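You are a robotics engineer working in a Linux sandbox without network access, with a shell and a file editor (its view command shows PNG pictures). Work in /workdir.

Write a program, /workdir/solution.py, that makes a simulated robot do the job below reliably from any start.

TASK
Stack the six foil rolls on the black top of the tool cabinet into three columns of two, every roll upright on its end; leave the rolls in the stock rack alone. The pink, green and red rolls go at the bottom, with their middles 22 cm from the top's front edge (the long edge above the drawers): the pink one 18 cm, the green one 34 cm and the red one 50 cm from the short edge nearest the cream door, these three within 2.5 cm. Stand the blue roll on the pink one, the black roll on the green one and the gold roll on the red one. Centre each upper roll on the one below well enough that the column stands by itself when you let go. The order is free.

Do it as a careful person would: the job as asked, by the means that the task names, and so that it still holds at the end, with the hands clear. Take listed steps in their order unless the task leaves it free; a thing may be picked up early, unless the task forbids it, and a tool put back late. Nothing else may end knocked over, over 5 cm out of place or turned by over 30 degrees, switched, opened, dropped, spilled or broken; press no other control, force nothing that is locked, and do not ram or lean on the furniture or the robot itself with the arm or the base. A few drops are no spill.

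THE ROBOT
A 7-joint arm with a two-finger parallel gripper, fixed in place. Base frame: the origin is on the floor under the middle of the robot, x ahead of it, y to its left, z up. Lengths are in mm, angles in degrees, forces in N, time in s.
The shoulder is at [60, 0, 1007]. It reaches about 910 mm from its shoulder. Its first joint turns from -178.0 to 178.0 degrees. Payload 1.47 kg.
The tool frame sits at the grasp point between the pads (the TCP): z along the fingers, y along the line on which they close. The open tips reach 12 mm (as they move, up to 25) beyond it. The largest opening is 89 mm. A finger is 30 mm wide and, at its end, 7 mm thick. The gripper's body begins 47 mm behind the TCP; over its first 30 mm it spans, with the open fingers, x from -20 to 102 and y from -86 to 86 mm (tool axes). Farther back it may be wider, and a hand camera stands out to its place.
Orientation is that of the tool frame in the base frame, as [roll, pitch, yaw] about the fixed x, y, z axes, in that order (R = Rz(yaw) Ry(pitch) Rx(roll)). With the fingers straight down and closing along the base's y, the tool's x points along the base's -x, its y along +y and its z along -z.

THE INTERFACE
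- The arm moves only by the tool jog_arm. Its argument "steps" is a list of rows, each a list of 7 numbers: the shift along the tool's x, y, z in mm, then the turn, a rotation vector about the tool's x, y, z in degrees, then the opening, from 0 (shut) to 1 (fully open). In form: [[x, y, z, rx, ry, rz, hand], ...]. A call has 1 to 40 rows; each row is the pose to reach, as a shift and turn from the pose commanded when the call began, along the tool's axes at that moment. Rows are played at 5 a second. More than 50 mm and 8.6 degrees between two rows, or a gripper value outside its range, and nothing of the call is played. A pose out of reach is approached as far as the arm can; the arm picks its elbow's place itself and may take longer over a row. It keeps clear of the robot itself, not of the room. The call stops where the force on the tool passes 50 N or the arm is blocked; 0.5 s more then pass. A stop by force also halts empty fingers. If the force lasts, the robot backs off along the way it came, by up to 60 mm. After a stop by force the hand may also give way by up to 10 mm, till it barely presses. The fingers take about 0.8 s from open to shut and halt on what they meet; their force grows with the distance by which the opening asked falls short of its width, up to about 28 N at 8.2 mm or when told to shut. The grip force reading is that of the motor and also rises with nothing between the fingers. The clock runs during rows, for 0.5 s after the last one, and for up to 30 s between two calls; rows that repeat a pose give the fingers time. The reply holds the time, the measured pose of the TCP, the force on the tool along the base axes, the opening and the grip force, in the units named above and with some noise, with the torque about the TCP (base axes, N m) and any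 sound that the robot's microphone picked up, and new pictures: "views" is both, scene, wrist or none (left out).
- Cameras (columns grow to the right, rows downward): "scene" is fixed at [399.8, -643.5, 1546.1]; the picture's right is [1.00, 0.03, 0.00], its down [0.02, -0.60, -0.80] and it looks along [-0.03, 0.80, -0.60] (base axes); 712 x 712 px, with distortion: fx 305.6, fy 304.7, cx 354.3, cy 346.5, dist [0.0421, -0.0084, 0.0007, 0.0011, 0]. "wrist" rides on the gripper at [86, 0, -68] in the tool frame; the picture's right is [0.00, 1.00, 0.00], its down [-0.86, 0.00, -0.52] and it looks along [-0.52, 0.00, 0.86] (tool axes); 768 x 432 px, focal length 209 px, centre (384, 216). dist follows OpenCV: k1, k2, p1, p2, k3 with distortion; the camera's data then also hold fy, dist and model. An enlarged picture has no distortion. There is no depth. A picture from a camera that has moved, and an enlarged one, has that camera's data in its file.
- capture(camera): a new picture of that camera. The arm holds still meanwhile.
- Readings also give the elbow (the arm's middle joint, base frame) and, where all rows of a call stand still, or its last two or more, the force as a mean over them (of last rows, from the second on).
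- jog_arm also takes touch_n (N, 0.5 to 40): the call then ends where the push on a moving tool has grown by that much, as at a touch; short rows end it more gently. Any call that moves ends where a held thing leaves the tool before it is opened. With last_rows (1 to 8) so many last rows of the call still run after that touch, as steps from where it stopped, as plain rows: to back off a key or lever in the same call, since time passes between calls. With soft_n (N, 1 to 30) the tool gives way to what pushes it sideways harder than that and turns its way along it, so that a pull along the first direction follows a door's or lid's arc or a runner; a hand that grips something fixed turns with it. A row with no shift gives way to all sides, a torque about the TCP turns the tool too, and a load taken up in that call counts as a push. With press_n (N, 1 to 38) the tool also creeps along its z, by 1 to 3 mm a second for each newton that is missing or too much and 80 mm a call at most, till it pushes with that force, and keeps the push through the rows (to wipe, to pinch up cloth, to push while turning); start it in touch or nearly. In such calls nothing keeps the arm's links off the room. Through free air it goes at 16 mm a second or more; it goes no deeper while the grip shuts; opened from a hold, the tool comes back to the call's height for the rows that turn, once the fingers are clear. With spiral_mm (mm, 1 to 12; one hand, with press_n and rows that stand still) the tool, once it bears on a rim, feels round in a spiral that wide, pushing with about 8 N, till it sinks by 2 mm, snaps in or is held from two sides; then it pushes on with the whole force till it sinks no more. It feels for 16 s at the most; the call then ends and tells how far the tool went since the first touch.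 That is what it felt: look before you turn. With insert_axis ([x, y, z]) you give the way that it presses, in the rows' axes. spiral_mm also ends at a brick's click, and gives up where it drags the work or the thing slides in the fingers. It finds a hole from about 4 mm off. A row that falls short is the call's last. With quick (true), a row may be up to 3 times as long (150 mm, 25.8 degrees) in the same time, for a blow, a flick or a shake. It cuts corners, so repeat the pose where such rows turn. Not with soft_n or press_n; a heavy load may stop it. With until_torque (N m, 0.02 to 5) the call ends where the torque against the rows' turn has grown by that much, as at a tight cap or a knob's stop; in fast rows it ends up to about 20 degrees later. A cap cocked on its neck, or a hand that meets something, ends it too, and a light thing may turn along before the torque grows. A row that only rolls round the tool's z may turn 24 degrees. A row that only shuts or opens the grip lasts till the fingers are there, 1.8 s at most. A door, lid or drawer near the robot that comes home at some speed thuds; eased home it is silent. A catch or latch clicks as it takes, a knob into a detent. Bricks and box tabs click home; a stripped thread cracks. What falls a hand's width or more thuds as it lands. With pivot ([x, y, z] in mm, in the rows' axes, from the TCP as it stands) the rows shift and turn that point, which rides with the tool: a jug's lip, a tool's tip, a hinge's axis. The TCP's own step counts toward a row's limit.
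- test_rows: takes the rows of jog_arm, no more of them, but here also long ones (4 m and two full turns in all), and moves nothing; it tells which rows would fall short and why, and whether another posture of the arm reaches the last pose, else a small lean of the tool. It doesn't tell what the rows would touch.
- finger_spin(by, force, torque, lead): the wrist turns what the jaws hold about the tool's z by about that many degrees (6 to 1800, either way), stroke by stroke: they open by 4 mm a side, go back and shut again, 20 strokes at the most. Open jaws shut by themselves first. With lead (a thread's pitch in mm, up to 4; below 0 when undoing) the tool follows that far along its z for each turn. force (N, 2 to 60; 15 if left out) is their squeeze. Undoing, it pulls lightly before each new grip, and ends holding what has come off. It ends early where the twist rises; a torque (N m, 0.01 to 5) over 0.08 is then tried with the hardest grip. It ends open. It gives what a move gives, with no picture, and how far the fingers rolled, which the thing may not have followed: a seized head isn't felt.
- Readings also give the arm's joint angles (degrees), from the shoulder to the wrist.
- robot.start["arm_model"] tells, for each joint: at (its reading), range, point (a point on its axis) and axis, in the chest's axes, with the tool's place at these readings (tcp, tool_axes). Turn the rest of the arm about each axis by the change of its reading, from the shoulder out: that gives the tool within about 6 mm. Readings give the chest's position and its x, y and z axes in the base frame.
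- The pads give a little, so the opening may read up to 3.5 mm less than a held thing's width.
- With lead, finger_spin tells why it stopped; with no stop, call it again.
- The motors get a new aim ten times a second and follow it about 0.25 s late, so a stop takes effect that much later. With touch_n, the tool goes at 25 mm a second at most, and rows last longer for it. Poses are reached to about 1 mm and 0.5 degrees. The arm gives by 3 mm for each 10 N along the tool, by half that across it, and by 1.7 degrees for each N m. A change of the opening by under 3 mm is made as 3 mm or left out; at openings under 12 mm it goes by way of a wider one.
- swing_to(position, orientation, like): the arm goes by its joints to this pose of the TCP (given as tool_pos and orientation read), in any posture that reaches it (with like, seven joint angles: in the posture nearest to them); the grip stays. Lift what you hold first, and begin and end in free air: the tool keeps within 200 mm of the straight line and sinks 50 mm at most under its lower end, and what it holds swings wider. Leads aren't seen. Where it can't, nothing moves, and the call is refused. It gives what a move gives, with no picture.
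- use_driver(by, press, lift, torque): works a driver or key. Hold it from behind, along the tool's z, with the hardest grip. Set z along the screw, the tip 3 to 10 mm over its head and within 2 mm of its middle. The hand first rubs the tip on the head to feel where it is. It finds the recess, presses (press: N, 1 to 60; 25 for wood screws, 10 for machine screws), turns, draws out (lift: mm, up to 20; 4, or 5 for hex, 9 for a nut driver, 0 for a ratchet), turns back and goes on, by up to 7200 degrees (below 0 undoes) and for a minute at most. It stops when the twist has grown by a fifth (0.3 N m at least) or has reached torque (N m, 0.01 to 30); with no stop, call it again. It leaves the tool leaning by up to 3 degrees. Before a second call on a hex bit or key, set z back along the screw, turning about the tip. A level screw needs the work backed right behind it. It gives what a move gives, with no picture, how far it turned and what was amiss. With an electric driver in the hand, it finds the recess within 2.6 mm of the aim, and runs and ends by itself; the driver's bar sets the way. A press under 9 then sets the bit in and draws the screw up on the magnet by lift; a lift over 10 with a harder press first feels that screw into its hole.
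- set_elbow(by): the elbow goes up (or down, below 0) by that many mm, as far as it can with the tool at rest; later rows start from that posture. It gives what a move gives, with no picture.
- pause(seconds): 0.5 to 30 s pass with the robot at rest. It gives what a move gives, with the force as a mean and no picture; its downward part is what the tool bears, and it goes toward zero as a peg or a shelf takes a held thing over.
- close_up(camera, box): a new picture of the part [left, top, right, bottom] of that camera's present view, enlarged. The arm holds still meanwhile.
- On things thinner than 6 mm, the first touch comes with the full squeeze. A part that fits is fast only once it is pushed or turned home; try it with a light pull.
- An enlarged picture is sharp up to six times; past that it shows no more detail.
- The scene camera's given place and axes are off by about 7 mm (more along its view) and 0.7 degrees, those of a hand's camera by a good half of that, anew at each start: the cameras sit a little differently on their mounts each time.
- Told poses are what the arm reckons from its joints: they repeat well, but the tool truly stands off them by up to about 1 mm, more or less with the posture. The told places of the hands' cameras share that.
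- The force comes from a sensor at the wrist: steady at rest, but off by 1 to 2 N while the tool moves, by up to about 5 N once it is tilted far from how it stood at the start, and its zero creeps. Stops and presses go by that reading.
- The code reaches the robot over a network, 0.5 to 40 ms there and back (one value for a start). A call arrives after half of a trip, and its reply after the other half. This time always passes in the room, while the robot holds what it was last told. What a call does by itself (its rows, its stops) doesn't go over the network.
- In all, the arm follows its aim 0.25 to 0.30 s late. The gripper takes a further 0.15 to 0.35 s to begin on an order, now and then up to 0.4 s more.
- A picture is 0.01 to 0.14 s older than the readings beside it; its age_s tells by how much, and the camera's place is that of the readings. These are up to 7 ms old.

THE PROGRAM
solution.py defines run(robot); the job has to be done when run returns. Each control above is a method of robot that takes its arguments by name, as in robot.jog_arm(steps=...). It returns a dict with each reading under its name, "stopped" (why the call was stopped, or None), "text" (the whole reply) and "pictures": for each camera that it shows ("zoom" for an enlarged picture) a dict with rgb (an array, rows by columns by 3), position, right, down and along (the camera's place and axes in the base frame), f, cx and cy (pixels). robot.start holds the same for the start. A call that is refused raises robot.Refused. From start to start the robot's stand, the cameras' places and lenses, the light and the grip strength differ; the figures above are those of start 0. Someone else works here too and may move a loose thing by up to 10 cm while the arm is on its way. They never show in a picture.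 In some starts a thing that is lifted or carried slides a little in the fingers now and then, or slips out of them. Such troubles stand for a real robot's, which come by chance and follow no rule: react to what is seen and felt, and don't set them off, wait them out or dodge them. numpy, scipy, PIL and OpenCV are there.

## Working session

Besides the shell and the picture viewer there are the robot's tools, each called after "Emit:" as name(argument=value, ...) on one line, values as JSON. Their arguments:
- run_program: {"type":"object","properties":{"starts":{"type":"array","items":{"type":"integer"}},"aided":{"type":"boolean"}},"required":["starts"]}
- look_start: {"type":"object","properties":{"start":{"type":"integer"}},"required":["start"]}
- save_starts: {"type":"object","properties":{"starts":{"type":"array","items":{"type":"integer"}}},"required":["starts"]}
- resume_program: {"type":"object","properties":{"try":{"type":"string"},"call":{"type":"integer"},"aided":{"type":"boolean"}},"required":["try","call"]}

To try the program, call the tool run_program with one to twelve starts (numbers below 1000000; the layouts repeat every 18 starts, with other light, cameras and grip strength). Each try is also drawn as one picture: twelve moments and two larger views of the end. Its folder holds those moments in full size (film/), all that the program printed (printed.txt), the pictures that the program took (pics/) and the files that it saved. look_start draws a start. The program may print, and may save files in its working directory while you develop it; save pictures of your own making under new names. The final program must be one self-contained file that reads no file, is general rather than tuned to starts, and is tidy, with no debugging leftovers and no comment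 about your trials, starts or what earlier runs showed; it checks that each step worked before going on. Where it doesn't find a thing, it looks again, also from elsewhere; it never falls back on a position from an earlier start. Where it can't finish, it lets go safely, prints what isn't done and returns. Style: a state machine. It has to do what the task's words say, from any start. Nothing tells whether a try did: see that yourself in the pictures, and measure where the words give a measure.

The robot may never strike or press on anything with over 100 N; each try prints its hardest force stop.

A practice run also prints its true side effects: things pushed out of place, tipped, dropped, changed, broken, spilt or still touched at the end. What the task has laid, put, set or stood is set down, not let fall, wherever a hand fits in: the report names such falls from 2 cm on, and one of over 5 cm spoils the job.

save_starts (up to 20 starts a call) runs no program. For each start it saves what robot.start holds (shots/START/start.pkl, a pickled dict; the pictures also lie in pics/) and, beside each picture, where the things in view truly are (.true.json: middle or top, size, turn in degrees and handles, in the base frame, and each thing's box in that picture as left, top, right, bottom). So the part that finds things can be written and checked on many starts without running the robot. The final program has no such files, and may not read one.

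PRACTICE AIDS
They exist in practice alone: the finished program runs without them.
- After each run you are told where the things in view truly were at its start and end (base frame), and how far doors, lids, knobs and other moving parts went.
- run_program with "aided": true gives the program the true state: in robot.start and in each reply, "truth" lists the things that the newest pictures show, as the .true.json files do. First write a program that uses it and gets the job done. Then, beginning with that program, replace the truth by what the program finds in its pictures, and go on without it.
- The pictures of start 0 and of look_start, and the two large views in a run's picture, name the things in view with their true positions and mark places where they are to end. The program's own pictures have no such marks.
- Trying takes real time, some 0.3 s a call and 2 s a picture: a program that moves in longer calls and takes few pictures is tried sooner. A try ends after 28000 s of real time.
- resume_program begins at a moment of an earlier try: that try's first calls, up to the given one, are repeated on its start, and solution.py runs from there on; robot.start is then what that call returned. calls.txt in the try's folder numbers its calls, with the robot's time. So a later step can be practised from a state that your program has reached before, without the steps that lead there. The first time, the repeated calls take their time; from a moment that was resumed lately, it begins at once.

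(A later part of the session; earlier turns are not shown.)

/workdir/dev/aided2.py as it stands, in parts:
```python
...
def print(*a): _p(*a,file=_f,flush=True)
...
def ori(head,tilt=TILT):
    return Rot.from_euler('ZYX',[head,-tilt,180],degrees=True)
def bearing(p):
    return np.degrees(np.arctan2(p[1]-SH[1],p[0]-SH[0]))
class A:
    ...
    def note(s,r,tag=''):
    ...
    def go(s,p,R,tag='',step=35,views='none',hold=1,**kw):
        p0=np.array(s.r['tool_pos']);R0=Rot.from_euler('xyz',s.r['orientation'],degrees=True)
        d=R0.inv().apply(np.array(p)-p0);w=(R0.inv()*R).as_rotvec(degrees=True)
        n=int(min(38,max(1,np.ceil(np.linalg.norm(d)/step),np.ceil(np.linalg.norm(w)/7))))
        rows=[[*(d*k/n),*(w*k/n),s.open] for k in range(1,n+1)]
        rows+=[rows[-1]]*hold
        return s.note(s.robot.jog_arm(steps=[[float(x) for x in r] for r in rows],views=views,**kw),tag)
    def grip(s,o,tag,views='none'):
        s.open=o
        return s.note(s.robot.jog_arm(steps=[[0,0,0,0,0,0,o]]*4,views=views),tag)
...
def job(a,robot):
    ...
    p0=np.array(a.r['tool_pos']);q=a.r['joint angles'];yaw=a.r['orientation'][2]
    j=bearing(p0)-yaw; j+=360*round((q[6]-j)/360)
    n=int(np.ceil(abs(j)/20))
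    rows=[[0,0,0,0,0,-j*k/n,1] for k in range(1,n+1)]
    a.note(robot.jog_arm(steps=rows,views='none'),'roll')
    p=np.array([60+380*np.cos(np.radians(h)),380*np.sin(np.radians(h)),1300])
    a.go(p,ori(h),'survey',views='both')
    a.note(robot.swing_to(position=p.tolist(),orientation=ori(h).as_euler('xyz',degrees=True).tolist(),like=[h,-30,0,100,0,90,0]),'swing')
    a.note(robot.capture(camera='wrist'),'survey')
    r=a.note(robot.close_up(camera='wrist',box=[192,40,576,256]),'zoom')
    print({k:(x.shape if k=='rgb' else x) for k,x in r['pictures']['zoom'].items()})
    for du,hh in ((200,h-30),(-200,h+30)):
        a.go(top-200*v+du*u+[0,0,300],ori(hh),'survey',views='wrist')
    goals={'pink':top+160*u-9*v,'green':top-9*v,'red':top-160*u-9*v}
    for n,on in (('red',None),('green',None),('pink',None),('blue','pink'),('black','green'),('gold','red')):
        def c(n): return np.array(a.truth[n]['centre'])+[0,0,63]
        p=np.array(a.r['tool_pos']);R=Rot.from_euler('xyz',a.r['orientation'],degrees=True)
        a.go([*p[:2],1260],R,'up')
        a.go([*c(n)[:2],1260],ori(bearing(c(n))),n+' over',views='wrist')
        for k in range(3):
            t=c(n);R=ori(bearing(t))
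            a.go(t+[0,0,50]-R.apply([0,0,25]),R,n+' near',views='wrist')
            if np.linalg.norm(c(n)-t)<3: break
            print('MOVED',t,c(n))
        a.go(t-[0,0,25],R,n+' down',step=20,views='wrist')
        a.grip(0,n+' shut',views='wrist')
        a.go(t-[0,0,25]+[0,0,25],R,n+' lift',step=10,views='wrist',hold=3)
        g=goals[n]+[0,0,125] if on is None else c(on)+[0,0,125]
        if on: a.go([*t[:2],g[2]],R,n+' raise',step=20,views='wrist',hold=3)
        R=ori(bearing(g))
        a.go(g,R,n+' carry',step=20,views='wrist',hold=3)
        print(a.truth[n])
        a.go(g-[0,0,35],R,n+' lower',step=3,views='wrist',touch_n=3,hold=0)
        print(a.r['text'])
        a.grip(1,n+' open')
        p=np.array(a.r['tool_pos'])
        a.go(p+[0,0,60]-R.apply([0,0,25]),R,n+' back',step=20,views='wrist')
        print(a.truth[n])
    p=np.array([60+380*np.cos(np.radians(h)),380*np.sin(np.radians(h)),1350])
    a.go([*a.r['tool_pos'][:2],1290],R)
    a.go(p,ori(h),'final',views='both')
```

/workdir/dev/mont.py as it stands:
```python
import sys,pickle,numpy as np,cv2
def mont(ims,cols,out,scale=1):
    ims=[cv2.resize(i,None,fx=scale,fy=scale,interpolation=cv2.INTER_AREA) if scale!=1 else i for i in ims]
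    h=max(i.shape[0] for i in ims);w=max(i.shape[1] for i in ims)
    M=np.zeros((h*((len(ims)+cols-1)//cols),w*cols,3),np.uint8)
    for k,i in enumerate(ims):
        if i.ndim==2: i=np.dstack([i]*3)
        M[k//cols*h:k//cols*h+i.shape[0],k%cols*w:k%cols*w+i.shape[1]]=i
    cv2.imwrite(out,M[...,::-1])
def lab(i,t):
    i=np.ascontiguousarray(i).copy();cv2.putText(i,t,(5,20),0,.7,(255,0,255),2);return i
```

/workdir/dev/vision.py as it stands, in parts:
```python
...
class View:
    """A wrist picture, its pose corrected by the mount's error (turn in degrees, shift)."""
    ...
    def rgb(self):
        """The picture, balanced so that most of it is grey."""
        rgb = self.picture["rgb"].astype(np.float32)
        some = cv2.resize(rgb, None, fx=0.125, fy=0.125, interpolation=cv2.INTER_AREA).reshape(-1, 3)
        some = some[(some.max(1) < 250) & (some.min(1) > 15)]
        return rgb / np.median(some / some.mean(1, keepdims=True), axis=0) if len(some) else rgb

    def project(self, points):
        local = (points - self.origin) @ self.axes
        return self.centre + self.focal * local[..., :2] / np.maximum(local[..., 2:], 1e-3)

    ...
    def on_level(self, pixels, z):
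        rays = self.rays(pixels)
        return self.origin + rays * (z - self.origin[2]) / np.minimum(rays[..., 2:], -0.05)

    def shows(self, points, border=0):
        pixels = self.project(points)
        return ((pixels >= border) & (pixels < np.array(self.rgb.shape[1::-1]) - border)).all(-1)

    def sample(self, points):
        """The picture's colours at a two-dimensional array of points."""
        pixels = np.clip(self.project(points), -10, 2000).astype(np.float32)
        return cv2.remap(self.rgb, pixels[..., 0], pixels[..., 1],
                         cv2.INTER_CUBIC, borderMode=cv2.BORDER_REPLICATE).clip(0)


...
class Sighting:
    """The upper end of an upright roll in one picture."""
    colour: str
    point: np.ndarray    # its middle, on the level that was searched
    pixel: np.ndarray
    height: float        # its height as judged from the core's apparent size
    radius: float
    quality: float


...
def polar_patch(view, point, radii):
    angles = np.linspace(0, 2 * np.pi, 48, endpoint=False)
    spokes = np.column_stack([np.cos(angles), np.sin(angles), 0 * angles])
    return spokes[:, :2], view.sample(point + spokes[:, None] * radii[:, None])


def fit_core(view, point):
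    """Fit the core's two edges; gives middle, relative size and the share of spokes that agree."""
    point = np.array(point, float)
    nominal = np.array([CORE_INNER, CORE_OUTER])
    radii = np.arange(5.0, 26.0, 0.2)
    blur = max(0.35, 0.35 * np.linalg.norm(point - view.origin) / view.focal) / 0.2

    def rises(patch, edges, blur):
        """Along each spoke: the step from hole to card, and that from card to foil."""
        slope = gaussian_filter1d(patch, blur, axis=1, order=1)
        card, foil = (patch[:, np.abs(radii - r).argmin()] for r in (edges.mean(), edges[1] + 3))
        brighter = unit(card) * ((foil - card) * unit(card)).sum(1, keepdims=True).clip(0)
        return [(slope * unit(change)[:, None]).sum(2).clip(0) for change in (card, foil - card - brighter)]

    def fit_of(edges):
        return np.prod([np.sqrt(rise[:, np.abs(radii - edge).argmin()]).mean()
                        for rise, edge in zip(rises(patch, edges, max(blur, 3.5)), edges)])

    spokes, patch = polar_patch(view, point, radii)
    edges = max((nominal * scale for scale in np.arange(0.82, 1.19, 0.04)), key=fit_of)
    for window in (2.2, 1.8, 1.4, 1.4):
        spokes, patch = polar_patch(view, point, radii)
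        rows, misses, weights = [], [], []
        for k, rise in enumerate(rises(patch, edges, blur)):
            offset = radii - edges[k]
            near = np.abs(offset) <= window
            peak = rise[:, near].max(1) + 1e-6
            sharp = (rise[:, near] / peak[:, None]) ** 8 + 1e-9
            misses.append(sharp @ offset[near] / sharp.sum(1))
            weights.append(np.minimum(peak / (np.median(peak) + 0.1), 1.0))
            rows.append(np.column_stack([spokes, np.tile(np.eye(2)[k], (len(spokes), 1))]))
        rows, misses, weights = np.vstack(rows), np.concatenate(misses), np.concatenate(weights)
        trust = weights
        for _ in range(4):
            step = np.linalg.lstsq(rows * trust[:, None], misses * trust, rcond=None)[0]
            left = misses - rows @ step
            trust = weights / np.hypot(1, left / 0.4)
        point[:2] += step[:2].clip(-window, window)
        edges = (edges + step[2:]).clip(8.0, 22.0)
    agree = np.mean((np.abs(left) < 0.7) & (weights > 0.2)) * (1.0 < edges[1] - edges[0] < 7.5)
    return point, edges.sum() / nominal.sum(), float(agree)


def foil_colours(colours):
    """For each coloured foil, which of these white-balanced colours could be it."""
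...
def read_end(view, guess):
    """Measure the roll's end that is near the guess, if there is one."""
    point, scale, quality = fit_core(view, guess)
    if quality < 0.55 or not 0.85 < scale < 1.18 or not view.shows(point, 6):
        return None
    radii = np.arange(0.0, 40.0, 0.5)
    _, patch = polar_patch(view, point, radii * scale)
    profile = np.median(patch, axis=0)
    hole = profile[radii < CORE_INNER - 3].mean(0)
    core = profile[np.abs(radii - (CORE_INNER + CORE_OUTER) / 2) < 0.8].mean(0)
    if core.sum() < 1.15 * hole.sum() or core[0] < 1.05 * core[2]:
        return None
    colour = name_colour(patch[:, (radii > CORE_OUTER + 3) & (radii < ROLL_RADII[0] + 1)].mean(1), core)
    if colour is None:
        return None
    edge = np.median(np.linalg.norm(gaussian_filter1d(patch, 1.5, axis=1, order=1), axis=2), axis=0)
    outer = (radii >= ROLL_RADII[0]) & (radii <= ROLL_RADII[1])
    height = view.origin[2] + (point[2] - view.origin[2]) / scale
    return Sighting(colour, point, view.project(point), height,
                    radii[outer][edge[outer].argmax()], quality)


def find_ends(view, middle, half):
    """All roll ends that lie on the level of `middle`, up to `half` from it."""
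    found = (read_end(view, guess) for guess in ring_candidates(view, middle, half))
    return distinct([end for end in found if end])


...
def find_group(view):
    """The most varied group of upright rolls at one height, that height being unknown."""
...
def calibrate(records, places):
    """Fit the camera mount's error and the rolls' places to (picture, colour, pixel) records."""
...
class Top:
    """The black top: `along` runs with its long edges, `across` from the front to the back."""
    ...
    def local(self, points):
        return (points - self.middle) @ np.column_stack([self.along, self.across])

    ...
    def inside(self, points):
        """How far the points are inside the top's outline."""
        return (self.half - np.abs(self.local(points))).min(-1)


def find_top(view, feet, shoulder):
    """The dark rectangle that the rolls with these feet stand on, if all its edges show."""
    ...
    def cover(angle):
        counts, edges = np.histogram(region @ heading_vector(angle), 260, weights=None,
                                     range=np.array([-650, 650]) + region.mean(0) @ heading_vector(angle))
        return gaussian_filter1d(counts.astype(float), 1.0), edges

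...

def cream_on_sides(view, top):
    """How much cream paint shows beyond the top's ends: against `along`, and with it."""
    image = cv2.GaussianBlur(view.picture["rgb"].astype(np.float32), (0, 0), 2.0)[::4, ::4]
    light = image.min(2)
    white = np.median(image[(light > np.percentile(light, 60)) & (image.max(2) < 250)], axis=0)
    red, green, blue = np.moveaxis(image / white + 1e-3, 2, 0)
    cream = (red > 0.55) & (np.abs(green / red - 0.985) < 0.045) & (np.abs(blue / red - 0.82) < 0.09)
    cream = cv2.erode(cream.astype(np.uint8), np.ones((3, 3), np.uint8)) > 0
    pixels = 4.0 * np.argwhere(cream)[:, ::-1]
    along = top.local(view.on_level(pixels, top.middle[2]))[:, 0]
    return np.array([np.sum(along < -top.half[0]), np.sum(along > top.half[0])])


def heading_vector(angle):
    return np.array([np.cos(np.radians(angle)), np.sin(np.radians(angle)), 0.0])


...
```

```bash
cd /workdir; python3 - <<'E'
s=open('dev/aided2.py').read()
a=s.index("    a.note(robot.capture(camera='wrist'),'survey')")
s=s[:a]+'''    def c(n): return np.array(a.truth[n]['centre'])+[0,0,63]
    cam=robot.start['pictures']['scene']
    def shot(tag):
        d=np.array(a.r['tool_pos'])+[0,0,70]-cam['position'];z=d@cam['along']
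        x=cam['cx']+cam['f']*(d@cam['right'])/z;y=cam['cy']+cam['f']*(d@cam['down'])/z;k=cam['f']*220/z
        a.note(robot.close_up(camera='scene',box=[int(max(0,x-k)),int(max(0,y-k)),int(min(711,x+k)),int(min(711,y+k))]),tag)
    a.go([420,150,1250],ori(0,20),'p');shot('side')
    a.go([420,150,1250],ori(80,0),'p');shot('front')
    a.grip(.62,'g');shot('front55');a.grip(1,'g')
    for n in ('pink','black'):
        t=c(n);R=ori(bearing(t))
        a.go(t+[0,0,150],R,'over');a.go(t-[0,0,20],R,'down')
        a.go(t-[0,0,70],R,n+' palm',step=2,touch_n=2,hold=0,views='wrist');print(t)
        a.go(t+[0,0,150],R,'over')
    for n,g in (('black',top+80*v),('green',top+200*u+100*v),('red',top-180*u+90*v)):
        t=c(n);R=ori(bearing(t))
        a.go(t+[0,0,150],R,'over');a.go(t-[0,0,25],R,'down');a.grip(0,'shut');a.go(t+[0,0,130],R,'up')
        a.go(g+[0,0,250],ori(bearing(g)),'carry')
        a.go(g+[0,0,105],ori(bearing(g),68),'tip');a.grip(1,'drop');a.go(g+[0,0,260],ori(bearing(g),45),'up',views='wrist')
        for k in range(3):
            a.note(robot.pause(seconds=1.5));a.note(robot.capture(camera='wrist'),n+' lying');print(a.truth[n])
    for du in (0,-170,170):
        p=top-200*v+du*u+[0,0,390];a.go(p,ori(bearing(p)),'lying overview',views='wrist')
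    print(a.truth)
'''
open('solution.py','w').write(s);open('dev/aided3.py','w').write(s)
E
```

```text
(no output)
```

Emit:
run_program(starts=[17], aided=true)

```text
start 17: the program ran to its end; ended at 110 s after 63 calls; force stops 0; side effects: green foil roll was let fall 4 cm into its place; red foil roll was let fall 4 cm into its place; picture: runs/007_start17/film.png
truly, at the start (base frame, mm): pink foil roll middle [608.0, 71.0, 1022.0], turned 45.0 degrees; tool cabinet top top [543.0, 331.0, 960.0], turned -45.0 degrees; blue foil roll middle [721.0, 113.0, 1022.0], turned 45.0 degrees; green foil roll middle [488.0, 177.0, 1022.0], turned 45.0 degrees; black foil roll middle [389.0, 276.0, 1022.0], turned 45.0 degrees; red foil roll middle [283.0, 396.0, 1022.0], turned 45.0 degrees; gold foil roll middle [325.0, 509.0, 1022.0], turned 45.0 degrees
truly, at the end (base frame, mm): pink foil roll middle [608.0, 71.0, 1022.0], turned 45.0 degrees; tool cabinet top top [543.0, 331.0, 960.0], turned -45.0 degrees; blue foil roll middle [721.0, 113.0, 1022.0], turned 45.0 degrees; green foil roll middle [768.0, 256.0, 990.0], turned 118.0 degrees; black foil roll middle [583.0, 388.0, 985.0], turned 122.0 degrees; red foil roll middle [473.0, 533.0, 990.0], turned 138.0 degrees; gold foil roll middle [325.0, 509.0, 1022.0], turned 45.0 degrees
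truly, parts that move: top tool cabinet drawer slides from 0 (shut) to 375 (open) mm: 0 at the start, 0 to 0 on the way, 0 at the end; second tool cabinet drawer slides from 0 (shut) to 375 (open) mm: 0 at the start, 0 to 0 on the way, 0 at the end; third tool cabinet drawer slides from 0 (shut) to 375 (open) mm: 0 at the start, 0 to 0 on the way, 0 at the end
```

```bash
cd /workdir; grep -A1 palm runs/007_start17/log.txt | cut -c1-150; grep "^{'name" runs/007_start17/log.txt | cut -c1-120; cat > /tmp/p.py <<'E'
import sys;sys.path.insert(0,'dev')
from mont import *
from scipy.spatial.transform import Rotation as Rot
L=pickle.load(open('runs/007_start17/log.pkl','rb'))
def proj(c,P):
    d=P-c['position'];z=d@c['along']
    return np.stack([c['cx']+c['f']*(d@c['right'])/z,c['cy']+c['f']*(d@c['down'])/z],-1)
ims=[]
for t,r in L:
    if t in('side','front','front55'):
        c=r['pictures']['zoom'];im=c['rgb'].copy();R=Rot.from_euler('xyz',r['orientation'],degrees=True)
        for z in range(-250,51,50):
            for k in range(-100,101,50):
                p=proj(c,R.apply([k,0,z] if t=='side' else [0,k,z])+r['tool_pos']);cv2.circle(im,tuple(int(x) for x in p),3,(255,0,0) if (k,z)!=(0,0) else (0,255,0),-1)
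        ims.append(cv2.resize(im,(640,640)))
mont(ims,3,'/tmp/a.png')
l=[r['pictures']['wrist']['rgb'] for t,r in L if 'lying' in t]
mont([l[0],l[3],l[6]]+l[-3:],3,'/tmp/b.png',.8)
E
python3 /tmp/p.py; python3 -c "
import cv2,numpy as np
a=cv2.imread('/tmp/a.png');b=cv2.imread('/tmp/b.png');b=cv2.resize(b,(a.shape[1],b.shape[0]*a.shape[1]//b.shape[1]));cv2.imwrite('/tmp/a.png',np.vstack([a,b]))"
```

```text
pink palm 21.4 [607.9, 71.2, 1051.1] [-180.0, -34.9, 7.5] F [-0.4, 0.4, 0.2] M [-0.06, 0.0, -0.04] w 88.8 0.1 [17.3, -8.2, -9.7, 126.5, -2.9, 26.7, 1.
[ 608.   71. 1085.]
--
black palm 30.6 [389.4, 275.8, 1045.9] [-179.9, -35.0, 39.7] F [-0.3, 0.1, 0.8] M [-0.06, 0.01, -0.01] w 88.8 0.0 [33.5, -33.4, 6.3, 148.4, 7.0, 30.0,
[ 389.  276. 1085.]
{'name': 'black foil roll', 'centre': [583.0, 388.0, 985.0], 'size': [51.0, 51.0, 125.0], 'yaw': 122.0, 'tilt': 90, 'foo
{'name': 'black foil roll', 'centre': [583.0, 388.0, 985.0], 'size': [51.0, 51.0, 125.0], 'yaw': 122.0, 'tilt': 90, 'foo
{'name': 'black foil roll', 'centre': [583.0, 388.0, 985.0], 'size': [51.0, 51.0, 125.0], 'yaw': 122.0, 'tilt': 90, 'foo
{'name': 'green foil roll', 'centre': [768.0, 256.0, 990.0], 'size': [60.0, 60.0, 125.0], 'yaw': 118.0, 'tilt': 90, 'foo
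{'name': 'green foil roll', 'centre': [768.0, 256.0, 990.0], 'size': [60.0, 60.0, 125.0], 'yaw': 118.0, 'tilt': 90, 'foo
{'name': 'green foil roll', 'centre': [768.0, 256.0, 990.0], 'size': [60.0, 60.0, 125.0], 'yaw': 118.0, 'tilt': 90, 'foo
{'name': 'red foil roll', 'centre': [473.0, 533.0, 990.0], 'size': [61.0, 61.0, 125.0], 'yaw': 138.0, 'tilt': 90, 'foot_
{'name': 'red foil roll', 'centre': [473.0, 533.0, 990.0], 'size': [61.0, 61.0, 125.0], 'yaw': 138.0, 'tilt': 90, 'foot_
{'name': 'red foil roll', 'centre': [473.0, 533.0, 990.0], 'size': [61.0, 61.0, 125.0], 'yaw': 138.0, 'tilt': 90, 'foot_
```

View /tmp/a.png

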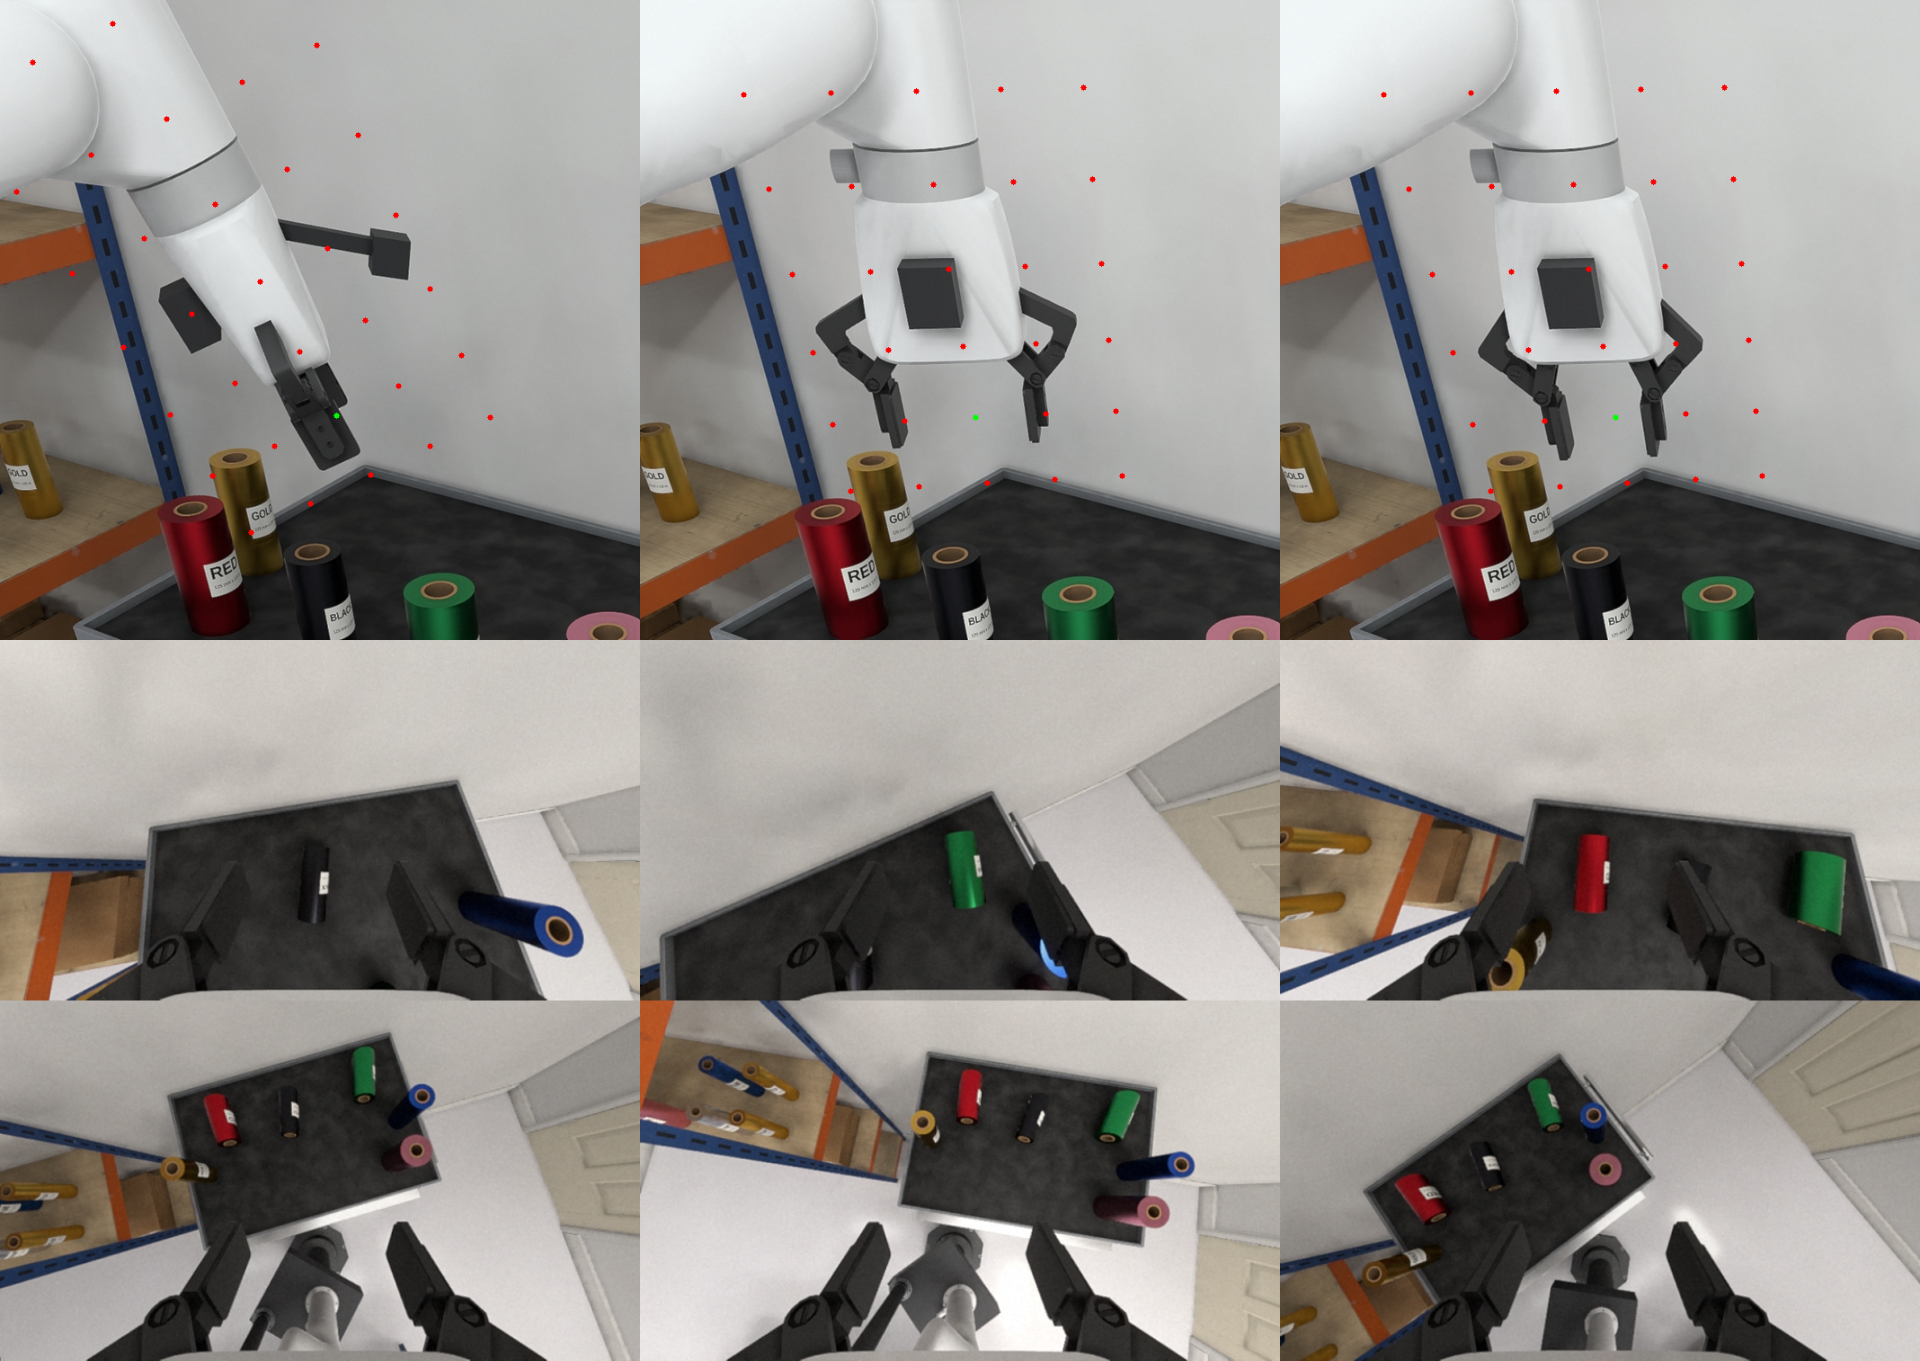

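```bash
cd /workdir; python3 - <<'E'
s=open('dev/vision.py').read()
s=s.replace('''    """Fit the core's two edges; gives middle, relative size and the share of spokes that agree."""''',
'''    """Fit the core's two edges.

    Gives the middle, the relative size across the line of sight, the stretch along it,
    and the share of spokes that agree.
    """''')
s=s.replace('''        spokes, patch = polar_patch(view, point, radii)
        rows, misses''','''        spokes, patch = polar_patch(view, point, radii)
        oval = 2 * (spokes @ unit((point - view.origin)[:2])) ** 2 - 1
        rows, misses''')
s=s.replace("np.column_stack([spokes, np.tile(np.eye(2)[k], (len(spokes), 1))])","np.column_stack([spokes, np.tile(np.eye(2)[k], (len(spokes), 1)), oval])")
s=s.replace("edges + step[2:])","edges + step[2:4])")
s=s.replace('''    return point, edges.sum() / nominal.sum(), float(agree)''','''    across, along = edges.mean() - step[4], edges.mean() + step[4]
    return point, across / nominal.mean(), along / across, float(agree)''')
s=s.replace('''    point, scale, quality = fit_core(view, guess)
    if quality < 0.55 or not 0.85 < scale < 1.18 or not view.shows(point, 6):''','''    point, scale, stretch, quality = fit_core(view, guess)
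    if quality < 0.6 or not 0.85 < scale < 1.18 or not 0.8 < stretch < 1.15 or not view.shows(point, 6):''')
s=s.replace("view.project(point), height,\n","view.project(point), height, stretch,\n")
s=s.replace("    radius: float\n    quality","    stretch: float       # 1 where the end is level, more where it leans toward the camera\n    radius: float\n    quality")
s=s.replace("260, weights=None,","260,")
s=s.replace('''def cream_on_sides''','''def find_lying(view, top, colour, radius, hidden):
    """The middle and axis of a roll that lies on the top; `hidden` are solids in the way."""
    pitch = 2.0
    grid = top.point(*(steps[..., None] for steps in np.meshgrid(
        *(np.arange(-half - 30, half + 30, pitch) for half in top.half)))) + radius * UP
    pixels = view.project(grid)
    blocked = np.zeros(view.rgb.shape[:2], np.uint8)
    for solid in hidden:
        ahead = solid[(solid - view.origin) @ view.axes[:, 2] > 10]
        if len(ahead) > 2:
            cv2.fillConvexPoly(blocked, cv2.convexHull(view.project(ahead).astype(np.int32)), 1)
    blocked = cv2.remap(cv2.dilate(blocked, np.ones((7, 7), np.uint8)), pixels.astype(np.float32), None,
                        cv2.INTER_NEAREST, borderValue=1) > 0
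    on_mat = ~blocked & (top.inside(view.on_level(pixels, top.middle[2])) > 8)
    if on_mat.sum() < 2000:
        return None
    image = cv2.GaussianBlur(view.sample(grid), (0, 0), 1.0)
    grey, chroma = image.mean(2), np.ptp(image, axis=2)
    mat = np.median(grey[on_mat])
    label = on_mat & (grey > 1.9 * mat)
    if colour == "black":
        foil = on_mat * (chroma < 0.3 * mat) * np.clip((0.88 - grey / mat) / 0.2, 0, 1)
    else:
        foil = foil_colours(image)[colour] & (chroma > 0.2 * mat) & ~blocked & (top.inside(grid) > 0)
    evidence = np.maximum(foil, label).astype(np.float32)

    x, y = np.meshgrid(*[np.arange(-45, 46) * pitch] * 2)
    angles = np.radians(np.arange(0, 180, 5))
    scores = []
    for angle in angles:
        beyond = np.maximum(np.abs(x * np.cos(angle) + y * np.sin(angle)) - ROLL_LENGTH / 2,
                            np.abs(y * np.cos(angle) - x * np.sin(angle)) - radius)
        body, border = beyond < 0, (beyond > 3) & (beyond < 14)
        score = cv2.filter2D(evidence, -1, body / body.sum() - 0.6 * border / border.sum())
        scores.append(score * (cv2.filter2D(foil.astype(np.float32), -1, body / body.sum()) > 0.2))
    scores = np.array(scores) * (top.inside(grid) > radius - 10)
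    if scores.max() < 0.3:
        return None
    best = grid[np.unravel_index(scores.argmax(), scores.shape)[1:]]
    weights = (scores - 0.92 * scores.max()).clip(0) * (np.linalg.norm(grid - best, axis=2) < 30)
    angle = np.angle(weights.sum((1, 2)) @ np.exp(2j * angles)) / 2
    middle = np.average(grid.reshape(-1, 3), axis=0, weights=weights.sum(0).ravel())
    return middle, np.cos(angle) * top.along + np.sin(angle) * top.across


def cream_on_sides''')
a=s.index('def heading_vector');s=s[:a]
open('dev/vision.py','w').write(s)
E
cat > dev/head.py <<'E'
"""Stack six foil rolls on the tool cabinet into three columns of two.

The wrist camera finds the rolls by the card cores in their ends, the black top by its
outline and the cream door by its colour. A state machine then moves one roll at a time,
looks at the result and picks the next move from what it has seen.

Lengths are in mm, angles in degrees, forces in N, all in the robot's base frame.
"""
from collections import Counter
from dataclasses import dataclass
from functools import cached_property, lru_cache
from itertools import islice, product

import cv2
import numpy as np
from scipy.ndimage import gaussian_filter1d
from scipy.optimize import least_squares
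from scipy.spatial.transform import Rotation

# The job: lower roll, upper roll, distance from the short edge nearest the door.
COLUMNS = (("pink", "blue", 180.0), ("green", "black", 340.0), ("red", "gold", 500.0))
FROM_FRONT = 220.0
COLOURS = tuple(name for column in COLUMNS for name in column[:2])

# The things.
ROLL_LENGTH = 125.0
ROLL_RADII = (22.0, 37.0)
CORE_INNER, CORE_OUTER = 12.7, 15.7
RIM_WIDTH = 5.0          # how far the top's rim stands out beyond its dark area

# The hand. Tilted outward by TILT it reaches far, and its camera looks straight down.
TILT = 35.0
OPEN_WIDTH = 89.0
PALM_DEPTH = 47.0

# The way of working.
LIFT = 30.0              # room under a carried roll
ROOMY, TIGHT = 16.0, 5.0  # the clearance that is sought, and the least that will do
FREE_SPEED, CARRY_SPEED = 160.0, 90.0
MAX_TROUBLES, MAX_PLANS = 15, 60

UP = np.array([0.0, 0.0, 1.0])


class Trouble(Exception):
    """A step did not work; the robot makes itself safe, looks again and goes on."""


class Stuck(Exception):
    """There is no way to go on."""


def unit(vectors):
    return vectors / (np.linalg.norm(vectors, axis=-1, keepdims=True) + 1e-9)


def heading_vector(angle):
    return np.array([np.cos(np.radians(angle)), np.sin(np.radians(angle)), 0.0])


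def heading_of(vector):
    return float(np.degrees(np.arctan2(vector[1], vector[0])))


def wrapped(angle):
    return (angle + 180.0) % 360.0 - 180.0


def apart(a, b):
    """The level distance between two points."""
    return float(np.linalg.norm((a - b)[:2]))


def at_height(point, z):
    return np.array([point[0], point[1], z])


E
cat > dev/motion.py <<'E'
# ---------------------------------------------------------------- shapes and poses

def aim(heading, tilt=TILT):
    """The hand with its camera toward the heading and its fingers tilted that way from straight down."""
    return Rotation.from_euler("ZYX", [heading, -tilt, 180.0], degrees=True)


@dataclass
class Pose:
    point: np.ndarray
    turn: Rotation

    def raised(self, by):
        return Pose(self.point + by * UP, self.turn)

    def place(self, points):
        return self.point + self.turn.apply(points)

    def gap(self, other):
        return np.linalg.norm(other.point - self.point), np.degrees((self.turn.inv() * other.turn).magnitude())

    def toward(self, other, share):
        turn = Rotation.from_rotvec(share * (self.turn.inv() * other.turn).as_rotvec())
        return Pose(self.point + share * (other.point - self.point), self.turn * turn)


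def along_path(poses):
    """Poses at short steps on the straight legs between these."""
    steps = [poses[0]]
    for start, end in zip(poses, poses[1:]):
        distance, angle = start.gap(end)
        count = int(max(distance / 18, angle / 7)) + 1
        steps += [start.toward(end, (k + 1) / count) for k in range(count)]
    return steps


@lru_cache
def hand_parts(width):
    """Points on the boxes that enclose fingers, links, body, camera and wrist, in the tool's axes."""
    half = width / 2
    paired = [((-15, 15), (half, half + 12), (-25, 21)),
              ((-14, 14), (half - 5, half + 25), (-50, -25)),
              ((-10, 10), (50, 56 + 0.68 * half), (-95, -47))]
    boxes = paired + [(x, (-y[1], -y[0]), z) for x, y, z in paired] + [
        ((-21, 21), (-52, 52), (-80, -PALM_DEPTH)), ((-36, 36), (-52, 52), (-145, -80)),
        ((-65, -30), (-20, 20), (-122, -78)), ((70, 104), (-18, 18), (-88, -48)),
        ((-45, 45), (-55, 55), (-290, -145)), ((-125, -45), (-65, 65), (-295, -200))]
    parts = []
    for box in boxes:
        spacing = 20 if box[2][0] > -200 else 36
        ticks = [np.linspace(low, high, int(np.ceil((high - low) / spacing)) + 1) for low, high in box]
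        points = np.array(list(product(*ticks)))
        parts.append(points[(np.isclose(points[..., None], np.array(box))).any((1, 2))])
    return parts


@dataclass
class Roll:
    middle: np.ndarray
    axis: np.ndarray
    radius: float

    @property
    def upright(self):
        return self.axis[2] > 0.7

    @property
    def end(self):
        return self.middle + self.axis * ROLL_LENGTH / 2

    @property
    def foot(self):
        return self.middle - self.axis * ROLL_LENGTH / 2

    def surface(self):
        side = unit(np.cross(self.axis, [0.3, 0.5, 0.8]))
        angles = np.linspace(0, 2 * np.pi, 14, endpoint=False)[:, None]
        ring = self.radius * (np.cos(angles) * side + np.sin(angles) * np.cross(self.axis, side))
        return np.vstack([ring + centre for centre in np.linspace(self.foot, self.end, 5)])

    def distance(self, points):
        """The least distance from the points to the roll; below 0 where one is inside."""
        offsets = points - self.middle
        axial = offsets @ self.axis
        radial = np.sqrt(np.maximum((offsets * offsets).sum(-1) - axial * axial, 0)) - self.radius
        axial = np.abs(axial) - ROLL_LENGTH / 2
        return (np.hypot(radial.clip(0), axial.clip(0)) + np.minimum(np.maximum(radial, axial), 0)).min()


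@dataclass
class Hold:
    """How a roll sits in the hand: the hand's tilt at which it is plumb, and its upper end in the tool's axes."""
    tilt: float
    end: np.ndarray
    radius: float

    @classmethod
    def planned(cls, tilt, radius, spare):
        """As deep as leaves `spare` between the roll's edge and the palm."""
        angle = np.radians(abs(tilt))
        depth = (PALM_DEPTH - spare - radius * np.sin(angle)) / np.cos(angle)
        return cls(tilt, aim(0, tilt).inv().apply(depth * UP), radius)

    @property
    def axis(self):
        return aim(0, self.tilt).inv().apply(UP)

    @property
    def depth(self):
        return float(self.end @ self.axis)

    @property
    def roll(self):
        return Roll(self.end - self.axis * ROLL_LENGTH / 2, self.axis, self.radius)

    def pose(self, foot, heading):
        turn = aim(heading, self.tilt)
        return Pose(foot + ROLL_LENGTH * UP - turn.apply(self.end), turn)


def first_good(options, clearance):
    """The first option with ample clearance, else the one with the most if that will do."""
    best, most = None, TIGHT
    for option in options:
        room = clearance(option)
        if room >= ROOMY:
            return option
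        if room > most + (1.0 if best is not None else 0.0):
            best, most = option, room
    return best


# ---------------------------------------------------------------- moving

class Arm:
    """Moves in the base frame, each checked against the readings."""

    def __init__(self, robot):
        self.robot = robot
        self.reading = robot.start
        self.opening = 1.0
        model = robot.start["arm_model"]
        joints, forward = np.array(model["point"]), -np.array(model["axis"][6])
        self.shoulder = np.array(robot.start["chest position"]) + joints[1]
        self.span = np.linalg.norm(joints[3] - joints[1]) + np.linalg.norm(joints[5] - joints[3])
        wrist = joints[5] - model["tcp"]
        self.wrist_back = abs(wrist @ forward)
        self.wrist_aside = np.linalg.norm(np.cross(wrist, forward))

    @property
    def pose(self):
        return Pose(np.array(self.reading["tool_pos"]),
                    Rotation.from_euler("xyz", self.reading["orientation"], degrees=True))

    @property
    def heading(self):
        return heading_of(self.pose.turn.apply([0, 1, 0])) + 90.0

    @property
    def width(self):
        return self.reading["gripper_width"]

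    @property
    def holding(self):
        return self.opening == 0.0 and 35.0 < self.width < 80.0

    def bearing(self, point):
        return heading_of(point - self.shoulder)

    def reaches(self, pose):
        forward = pose.turn.apply(UP)
        wrist = pose.point - self.wrist_back * forward - self.shoulder
        axial = wrist @ forward
        aside = np.linalg.norm(wrist - axial * forward) - self.wrist_aside
        return 200.0 < np.hypot(axial, aside) < self.span - 25.0

    def pulled_in(self, pose):
        """The pose, brought toward the shoulder until it is in reach."""
        inward = -heading_vector(self.bearing(pose.point))
        nearer = (Pose(pose.point + by * inward, pose.turn) for by in range(0, 400, 10))
        return next((other for other in nearer if self.reaches(other)), pose)

    def rows(self, poses):
        here = self.pose
        back = here.turn.inv()
        return [[*map(float, back.apply(pose.point - here.point)),
                 *map(float, (back * pose.turn).as_rotvec(degrees=True)), self.opening] for pose in poses]

    def jog(self, rows, **options):
        self.reading = self.robot.jog_arm(steps=rows, views="none", **options)
        return self.reading["stopped"]

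    def move(self, goal, speed=FREE_SPEED):
        """Go straight to the pose, easing in and out."""
        here = self.pose
        distance, angle = here.gap(goal)
        if distance < 0.8 and angle < 0.8:
            return
        count = int(max(distance / speed * 5, angle / speed * 30)) + 2
        if count > 38:
            self.move(here.toward(goal, 0.5), speed)
            self.move(goal, speed)
            return
        shares = np.append(np.linspace(0, 1, count + 1)[1:], 1.0)
        stopped = self.jog(self.rows([here.toward(goal, s * s * (3 - 2 * s)) for s in shares]))
        distance, angle = self.pose.gap(goal)
        if stopped or distance > 10 or angle > 4:
            raise Trouble(f"the arm did not get there ({stopped})")

    def feel(self, goal, speed, force):
        """Go slowly toward the pose; tells whether something was touched on the way."""
        here = self.pose
        count = min(int(here.gap(goal)[0] / speed * 5) + 1, 40)
        steps = [here.toward(goal, (k + 1) / count) for k in range(count)]
        return bool(self.jog(self.rows(steps), touch_n=force))

    def can_follow(self, poses):
        return "every row is in reach" in self.robot.test_rows(steps=self.rows(poses))["text"]

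    def grip(self, opening):
        self.opening = opening
        self.jog([[0.0] * 6 + [opening]] * 2)

    def untwist(self):
        """Roll the hand until its camera faces away from the shoulder, unwinding the last joint."""
        twist = self.bearing(self.pose.point) - self.heading
        twist += 360 * round((self.reading["joint angles"][6] - twist) / 360)
        count = int(abs(twist) / 18) + 1
        if self.jog([[0.0] * 5 + [-twist * (k + 1) / count, self.opening] for k in range(count)]):
            raise Trouble("the hand could not be turned")

    def settle_elbow(self):
        """Bring the elbow into the upright plane through shoulder and hand, if it is far from it."""
        joints, pose = self.reading["joint angles"], self.pose
        like = [self.bearing(pose.point), joints[1], 0.0, joints[3], 0.0, joints[5], 0.0]
        if abs(joints[0] - like[0]) > 20:
            try:
                self.reading = self.robot.swing_to(position=self.reading["tool_pos"], like=like,
                                                   orientation=self.reading["orientation"])
            except self.robot.Refused:
                pass

    def picture(self):
        return self.robot.capture(camera="wrist")["pictures"]["wrist"]


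E
cat > dev/world.py <<'E'
# ---------------------------------------------------------------- knowing and planning

class Scene:
    """What is known of the top and the rolls, and the moves that fit in between them."""

    def __init__(self, arm, top, door_side, rolls):
        self.arm = arm
        self.top = top
        self.rolls = rolls
        self.radii = {name: roll.radius for name, roll in rolls.items()}
        self.goals = {lower: top.point(door_side * (top.half[0] + RIM_WIDTH - distance),
                                       FROM_FRONT - top.half[1] - RIM_WIDTH)
                      for lower, _, distance in COLUMNS}
        self.tries = Counter()

    @property
    def z(self):
        return self.top.middle[2]

    def stand(self, name, foot):
        self.rolls[name] = Roll(foot + UP * ROLL_LENGTH / 2, UP, self.radii.get(name, ROLL_RADII[1]))

    def note(self, view, held=None):
        """Take in the upright rolls that a picture shows; gives their names."""
        ends = []
        for z in self.z + ROLL_LENGTH * np.array([1, 2]):
            if view.origin[2] - z > 45:
                half = min(1.6 * (view.origin[2] - z), self.top.half[0] + 60)
                middle = self.top.middle if half > 300 else view.origin
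                ends += find_ends(view, at_height(middle, z), max(half, 60))
        seen = set()
        for end in sorted(ends, key=lambda e: -e.quality):
            if end.colour in seen or end.colour == held or self.top.inside(end.point) < 10:
                continue
            seen.add(end.colour)
            slant = apart(end.point, view.origin) / (view.origin[2] - end.point[2])
            known = self.rolls.get(end.colour)
            self.radii.setdefault(end.colour, end.radius)
            if (known is None or not known.upright or slant < 0.5
                    or np.linalg.norm(known.end - end.point) > 6 * (1 + slant)):
                self.stand(end.colour, end.point - ROLL_LENGTH * UP)
        for name in seen:
            roll = self.rolls[name]
            if roll.foot[2] > self.z + 60 and not any(self.load_on(other) == name for other in self.rolls):
                hidden = [other for other in self.rolls if other not in seen and other != held
                          and self.rolls[other].foot[2] < self.z + 60
                          and apart(self.rolls[other].middle, roll.middle) < 130]
                if hidden:
                    below = min(hidden, key=lambda other: apart(self.rolls[other].middle, roll.middle))
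                    self.stand(below, at_height(roll.foot, self.z))
        return seen

    def note_lying(self, view, name):
        """Look for this roll on its side; tells whether it was found."""
        pose, radius = self.arm.pose, self.radii.get(name, np.mean(ROLL_RADII))
        hidden = [pose.place(part) for part in hand_parts(round(self.arm.width))[:7]]
        hidden += [roll.surface() for other, roll in self.rolls.items() if other != name]
        found = find_lying(view, self.top, name, radius, hidden)
        if found:
            self.rolls[name] = Roll(*found, radius)
        return bool(found)

    def load_on(self, name):
        """The roll that stands on this one, if any."""
        below = self.rolls[name]
        return next((other for other, roll in self.rolls.items() if below.upright and roll.upright
                     and other != name and np.linalg.norm(roll.foot - below.end) < below.radius), None)

    def placed(self, lower):
        roll = self.rolls.get(lower)
        return (roll is not None and roll.upright
                and np.linalg.norm(roll.foot - self.goals[lower]) < (9 if self.tries[lower] < 3 else 16))

    def stacked(self, lower, upper):
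        return (self.placed(lower) and self.load_on(lower) == upper and apart(
            self.rolls[upper].foot, self.rolls[lower].end) < (6 if self.tries[upper] < 3 else 12))

    def undone(self):
        left = [f"the {lower} roll is not in its place" for lower, _, _ in COLUMNS if not self.placed(lower)]
        return left + [f"the {upper} roll is not centred on the {lower} one"
                       for lower, upper, _ in COLUMNS if not self.stacked(lower, upper)]

    def wanted_moves(self):
        """(roll, where its foot is to go, the roll that bears it) for each move that would help, best first."""
        def nearest_first(moves):
            return sorted(moves, key=lambda move: self.top.local(self.rolls[move[0]].middle)[1])

        standing = [name for name, roll in self.rolls.items() if roll.upright]
        free = [name for name in standing if not self.load_on(name)]
        lowers, uppers, in_the_way = [], [], []
        for lower, upper, _ in COLUMNS:
            if lower not in standing or self.stacked(lower, upper):
                continue
            if not self.placed(lower):
                if lower in free:
                    lowers.append((lower, self.goals[lower], None))
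                places = [self.goals[lower], self.rolls[lower].foot]
            else:
                if upper in free and self.load_on(lower) in (None, upper):
                    uppers.append((upper, self.rolls[lower].end, lower))
                places = [self.rolls[name].foot for name in (lower, upper) if name in standing]
            in_the_way += [name for name in free if name != lower
                           and min(apart(self.rolls[name].foot, place) for place in places) < 110]
        lying = [(name, None, None) for name in self.rolls if name not in standing]
        aside = [(name, None, None) for name in dict.fromkeys(in_the_way)]
        return lying + nearest_first(lowers) + nearest_first(uppers) + nearest_first(aside)

    def clearance(self, poses, width, ignore=(), hold=None):
        """The least room for the hand, and the roll that it holds, along a path."""
        steps = along_path(poses)
        if not all(self.arm.reaches(step) for step in steps):
            return -np.inf
        shape = np.vstack(hand_parts(round(width)))
        hand = np.vstack([step.place(shape) for step in steps])
        along, across = np.abs(self.top.local(hand)[:, 0]), self.top.local(hand)[:, 1]
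        beside = along[across > -self.top.half[1] - 50]
        over_rim = self.top.inside(hand) < 8
        rooms = [self.top.half[1] + 25 - across.max(), self.top.half[0] + 85 - beside.max(initial=0),
                 (hand[:, 2] - self.z - 15 * over_rim).min() * 4]
        if hold:
            shape = hold.roll.surface()
            hand = np.vstack([hand] + [step.place(shape) for step in steps])
        return min(rooms + [roll.distance(hand) for name, roll in self.rolls.items() if name not in ignore])

    def overhead(self, pose):
        """Above the pose and above all rolls, as nearly as the arm reaches."""
        highest = max([self.z + ROLL_LENGTH] + [roll.end[2] for roll in self.rolls.values()])
        z = max(highest + 60, self.z + ROLL_LENGTH + 130, pose.point[2])
        return self.arm.pulled_in(Pose(at_height(pose.point, z), pose.turn))

    def way_down(self, pose, rise=75.0):
        return [self.overhead(pose.raised(rise)), pose.raised(rise), pose]

    def headings(self, point):
        return [self.arm.bearing(point) + turn for turn in (0, 12, -12, 25, -25, 40, -40, 55, -55, 70, -70)]

    def spots(self, near, name):
        """Free places to stand a roll, the nearest first."""
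        grid = [self.top.point(*local) for local in product(
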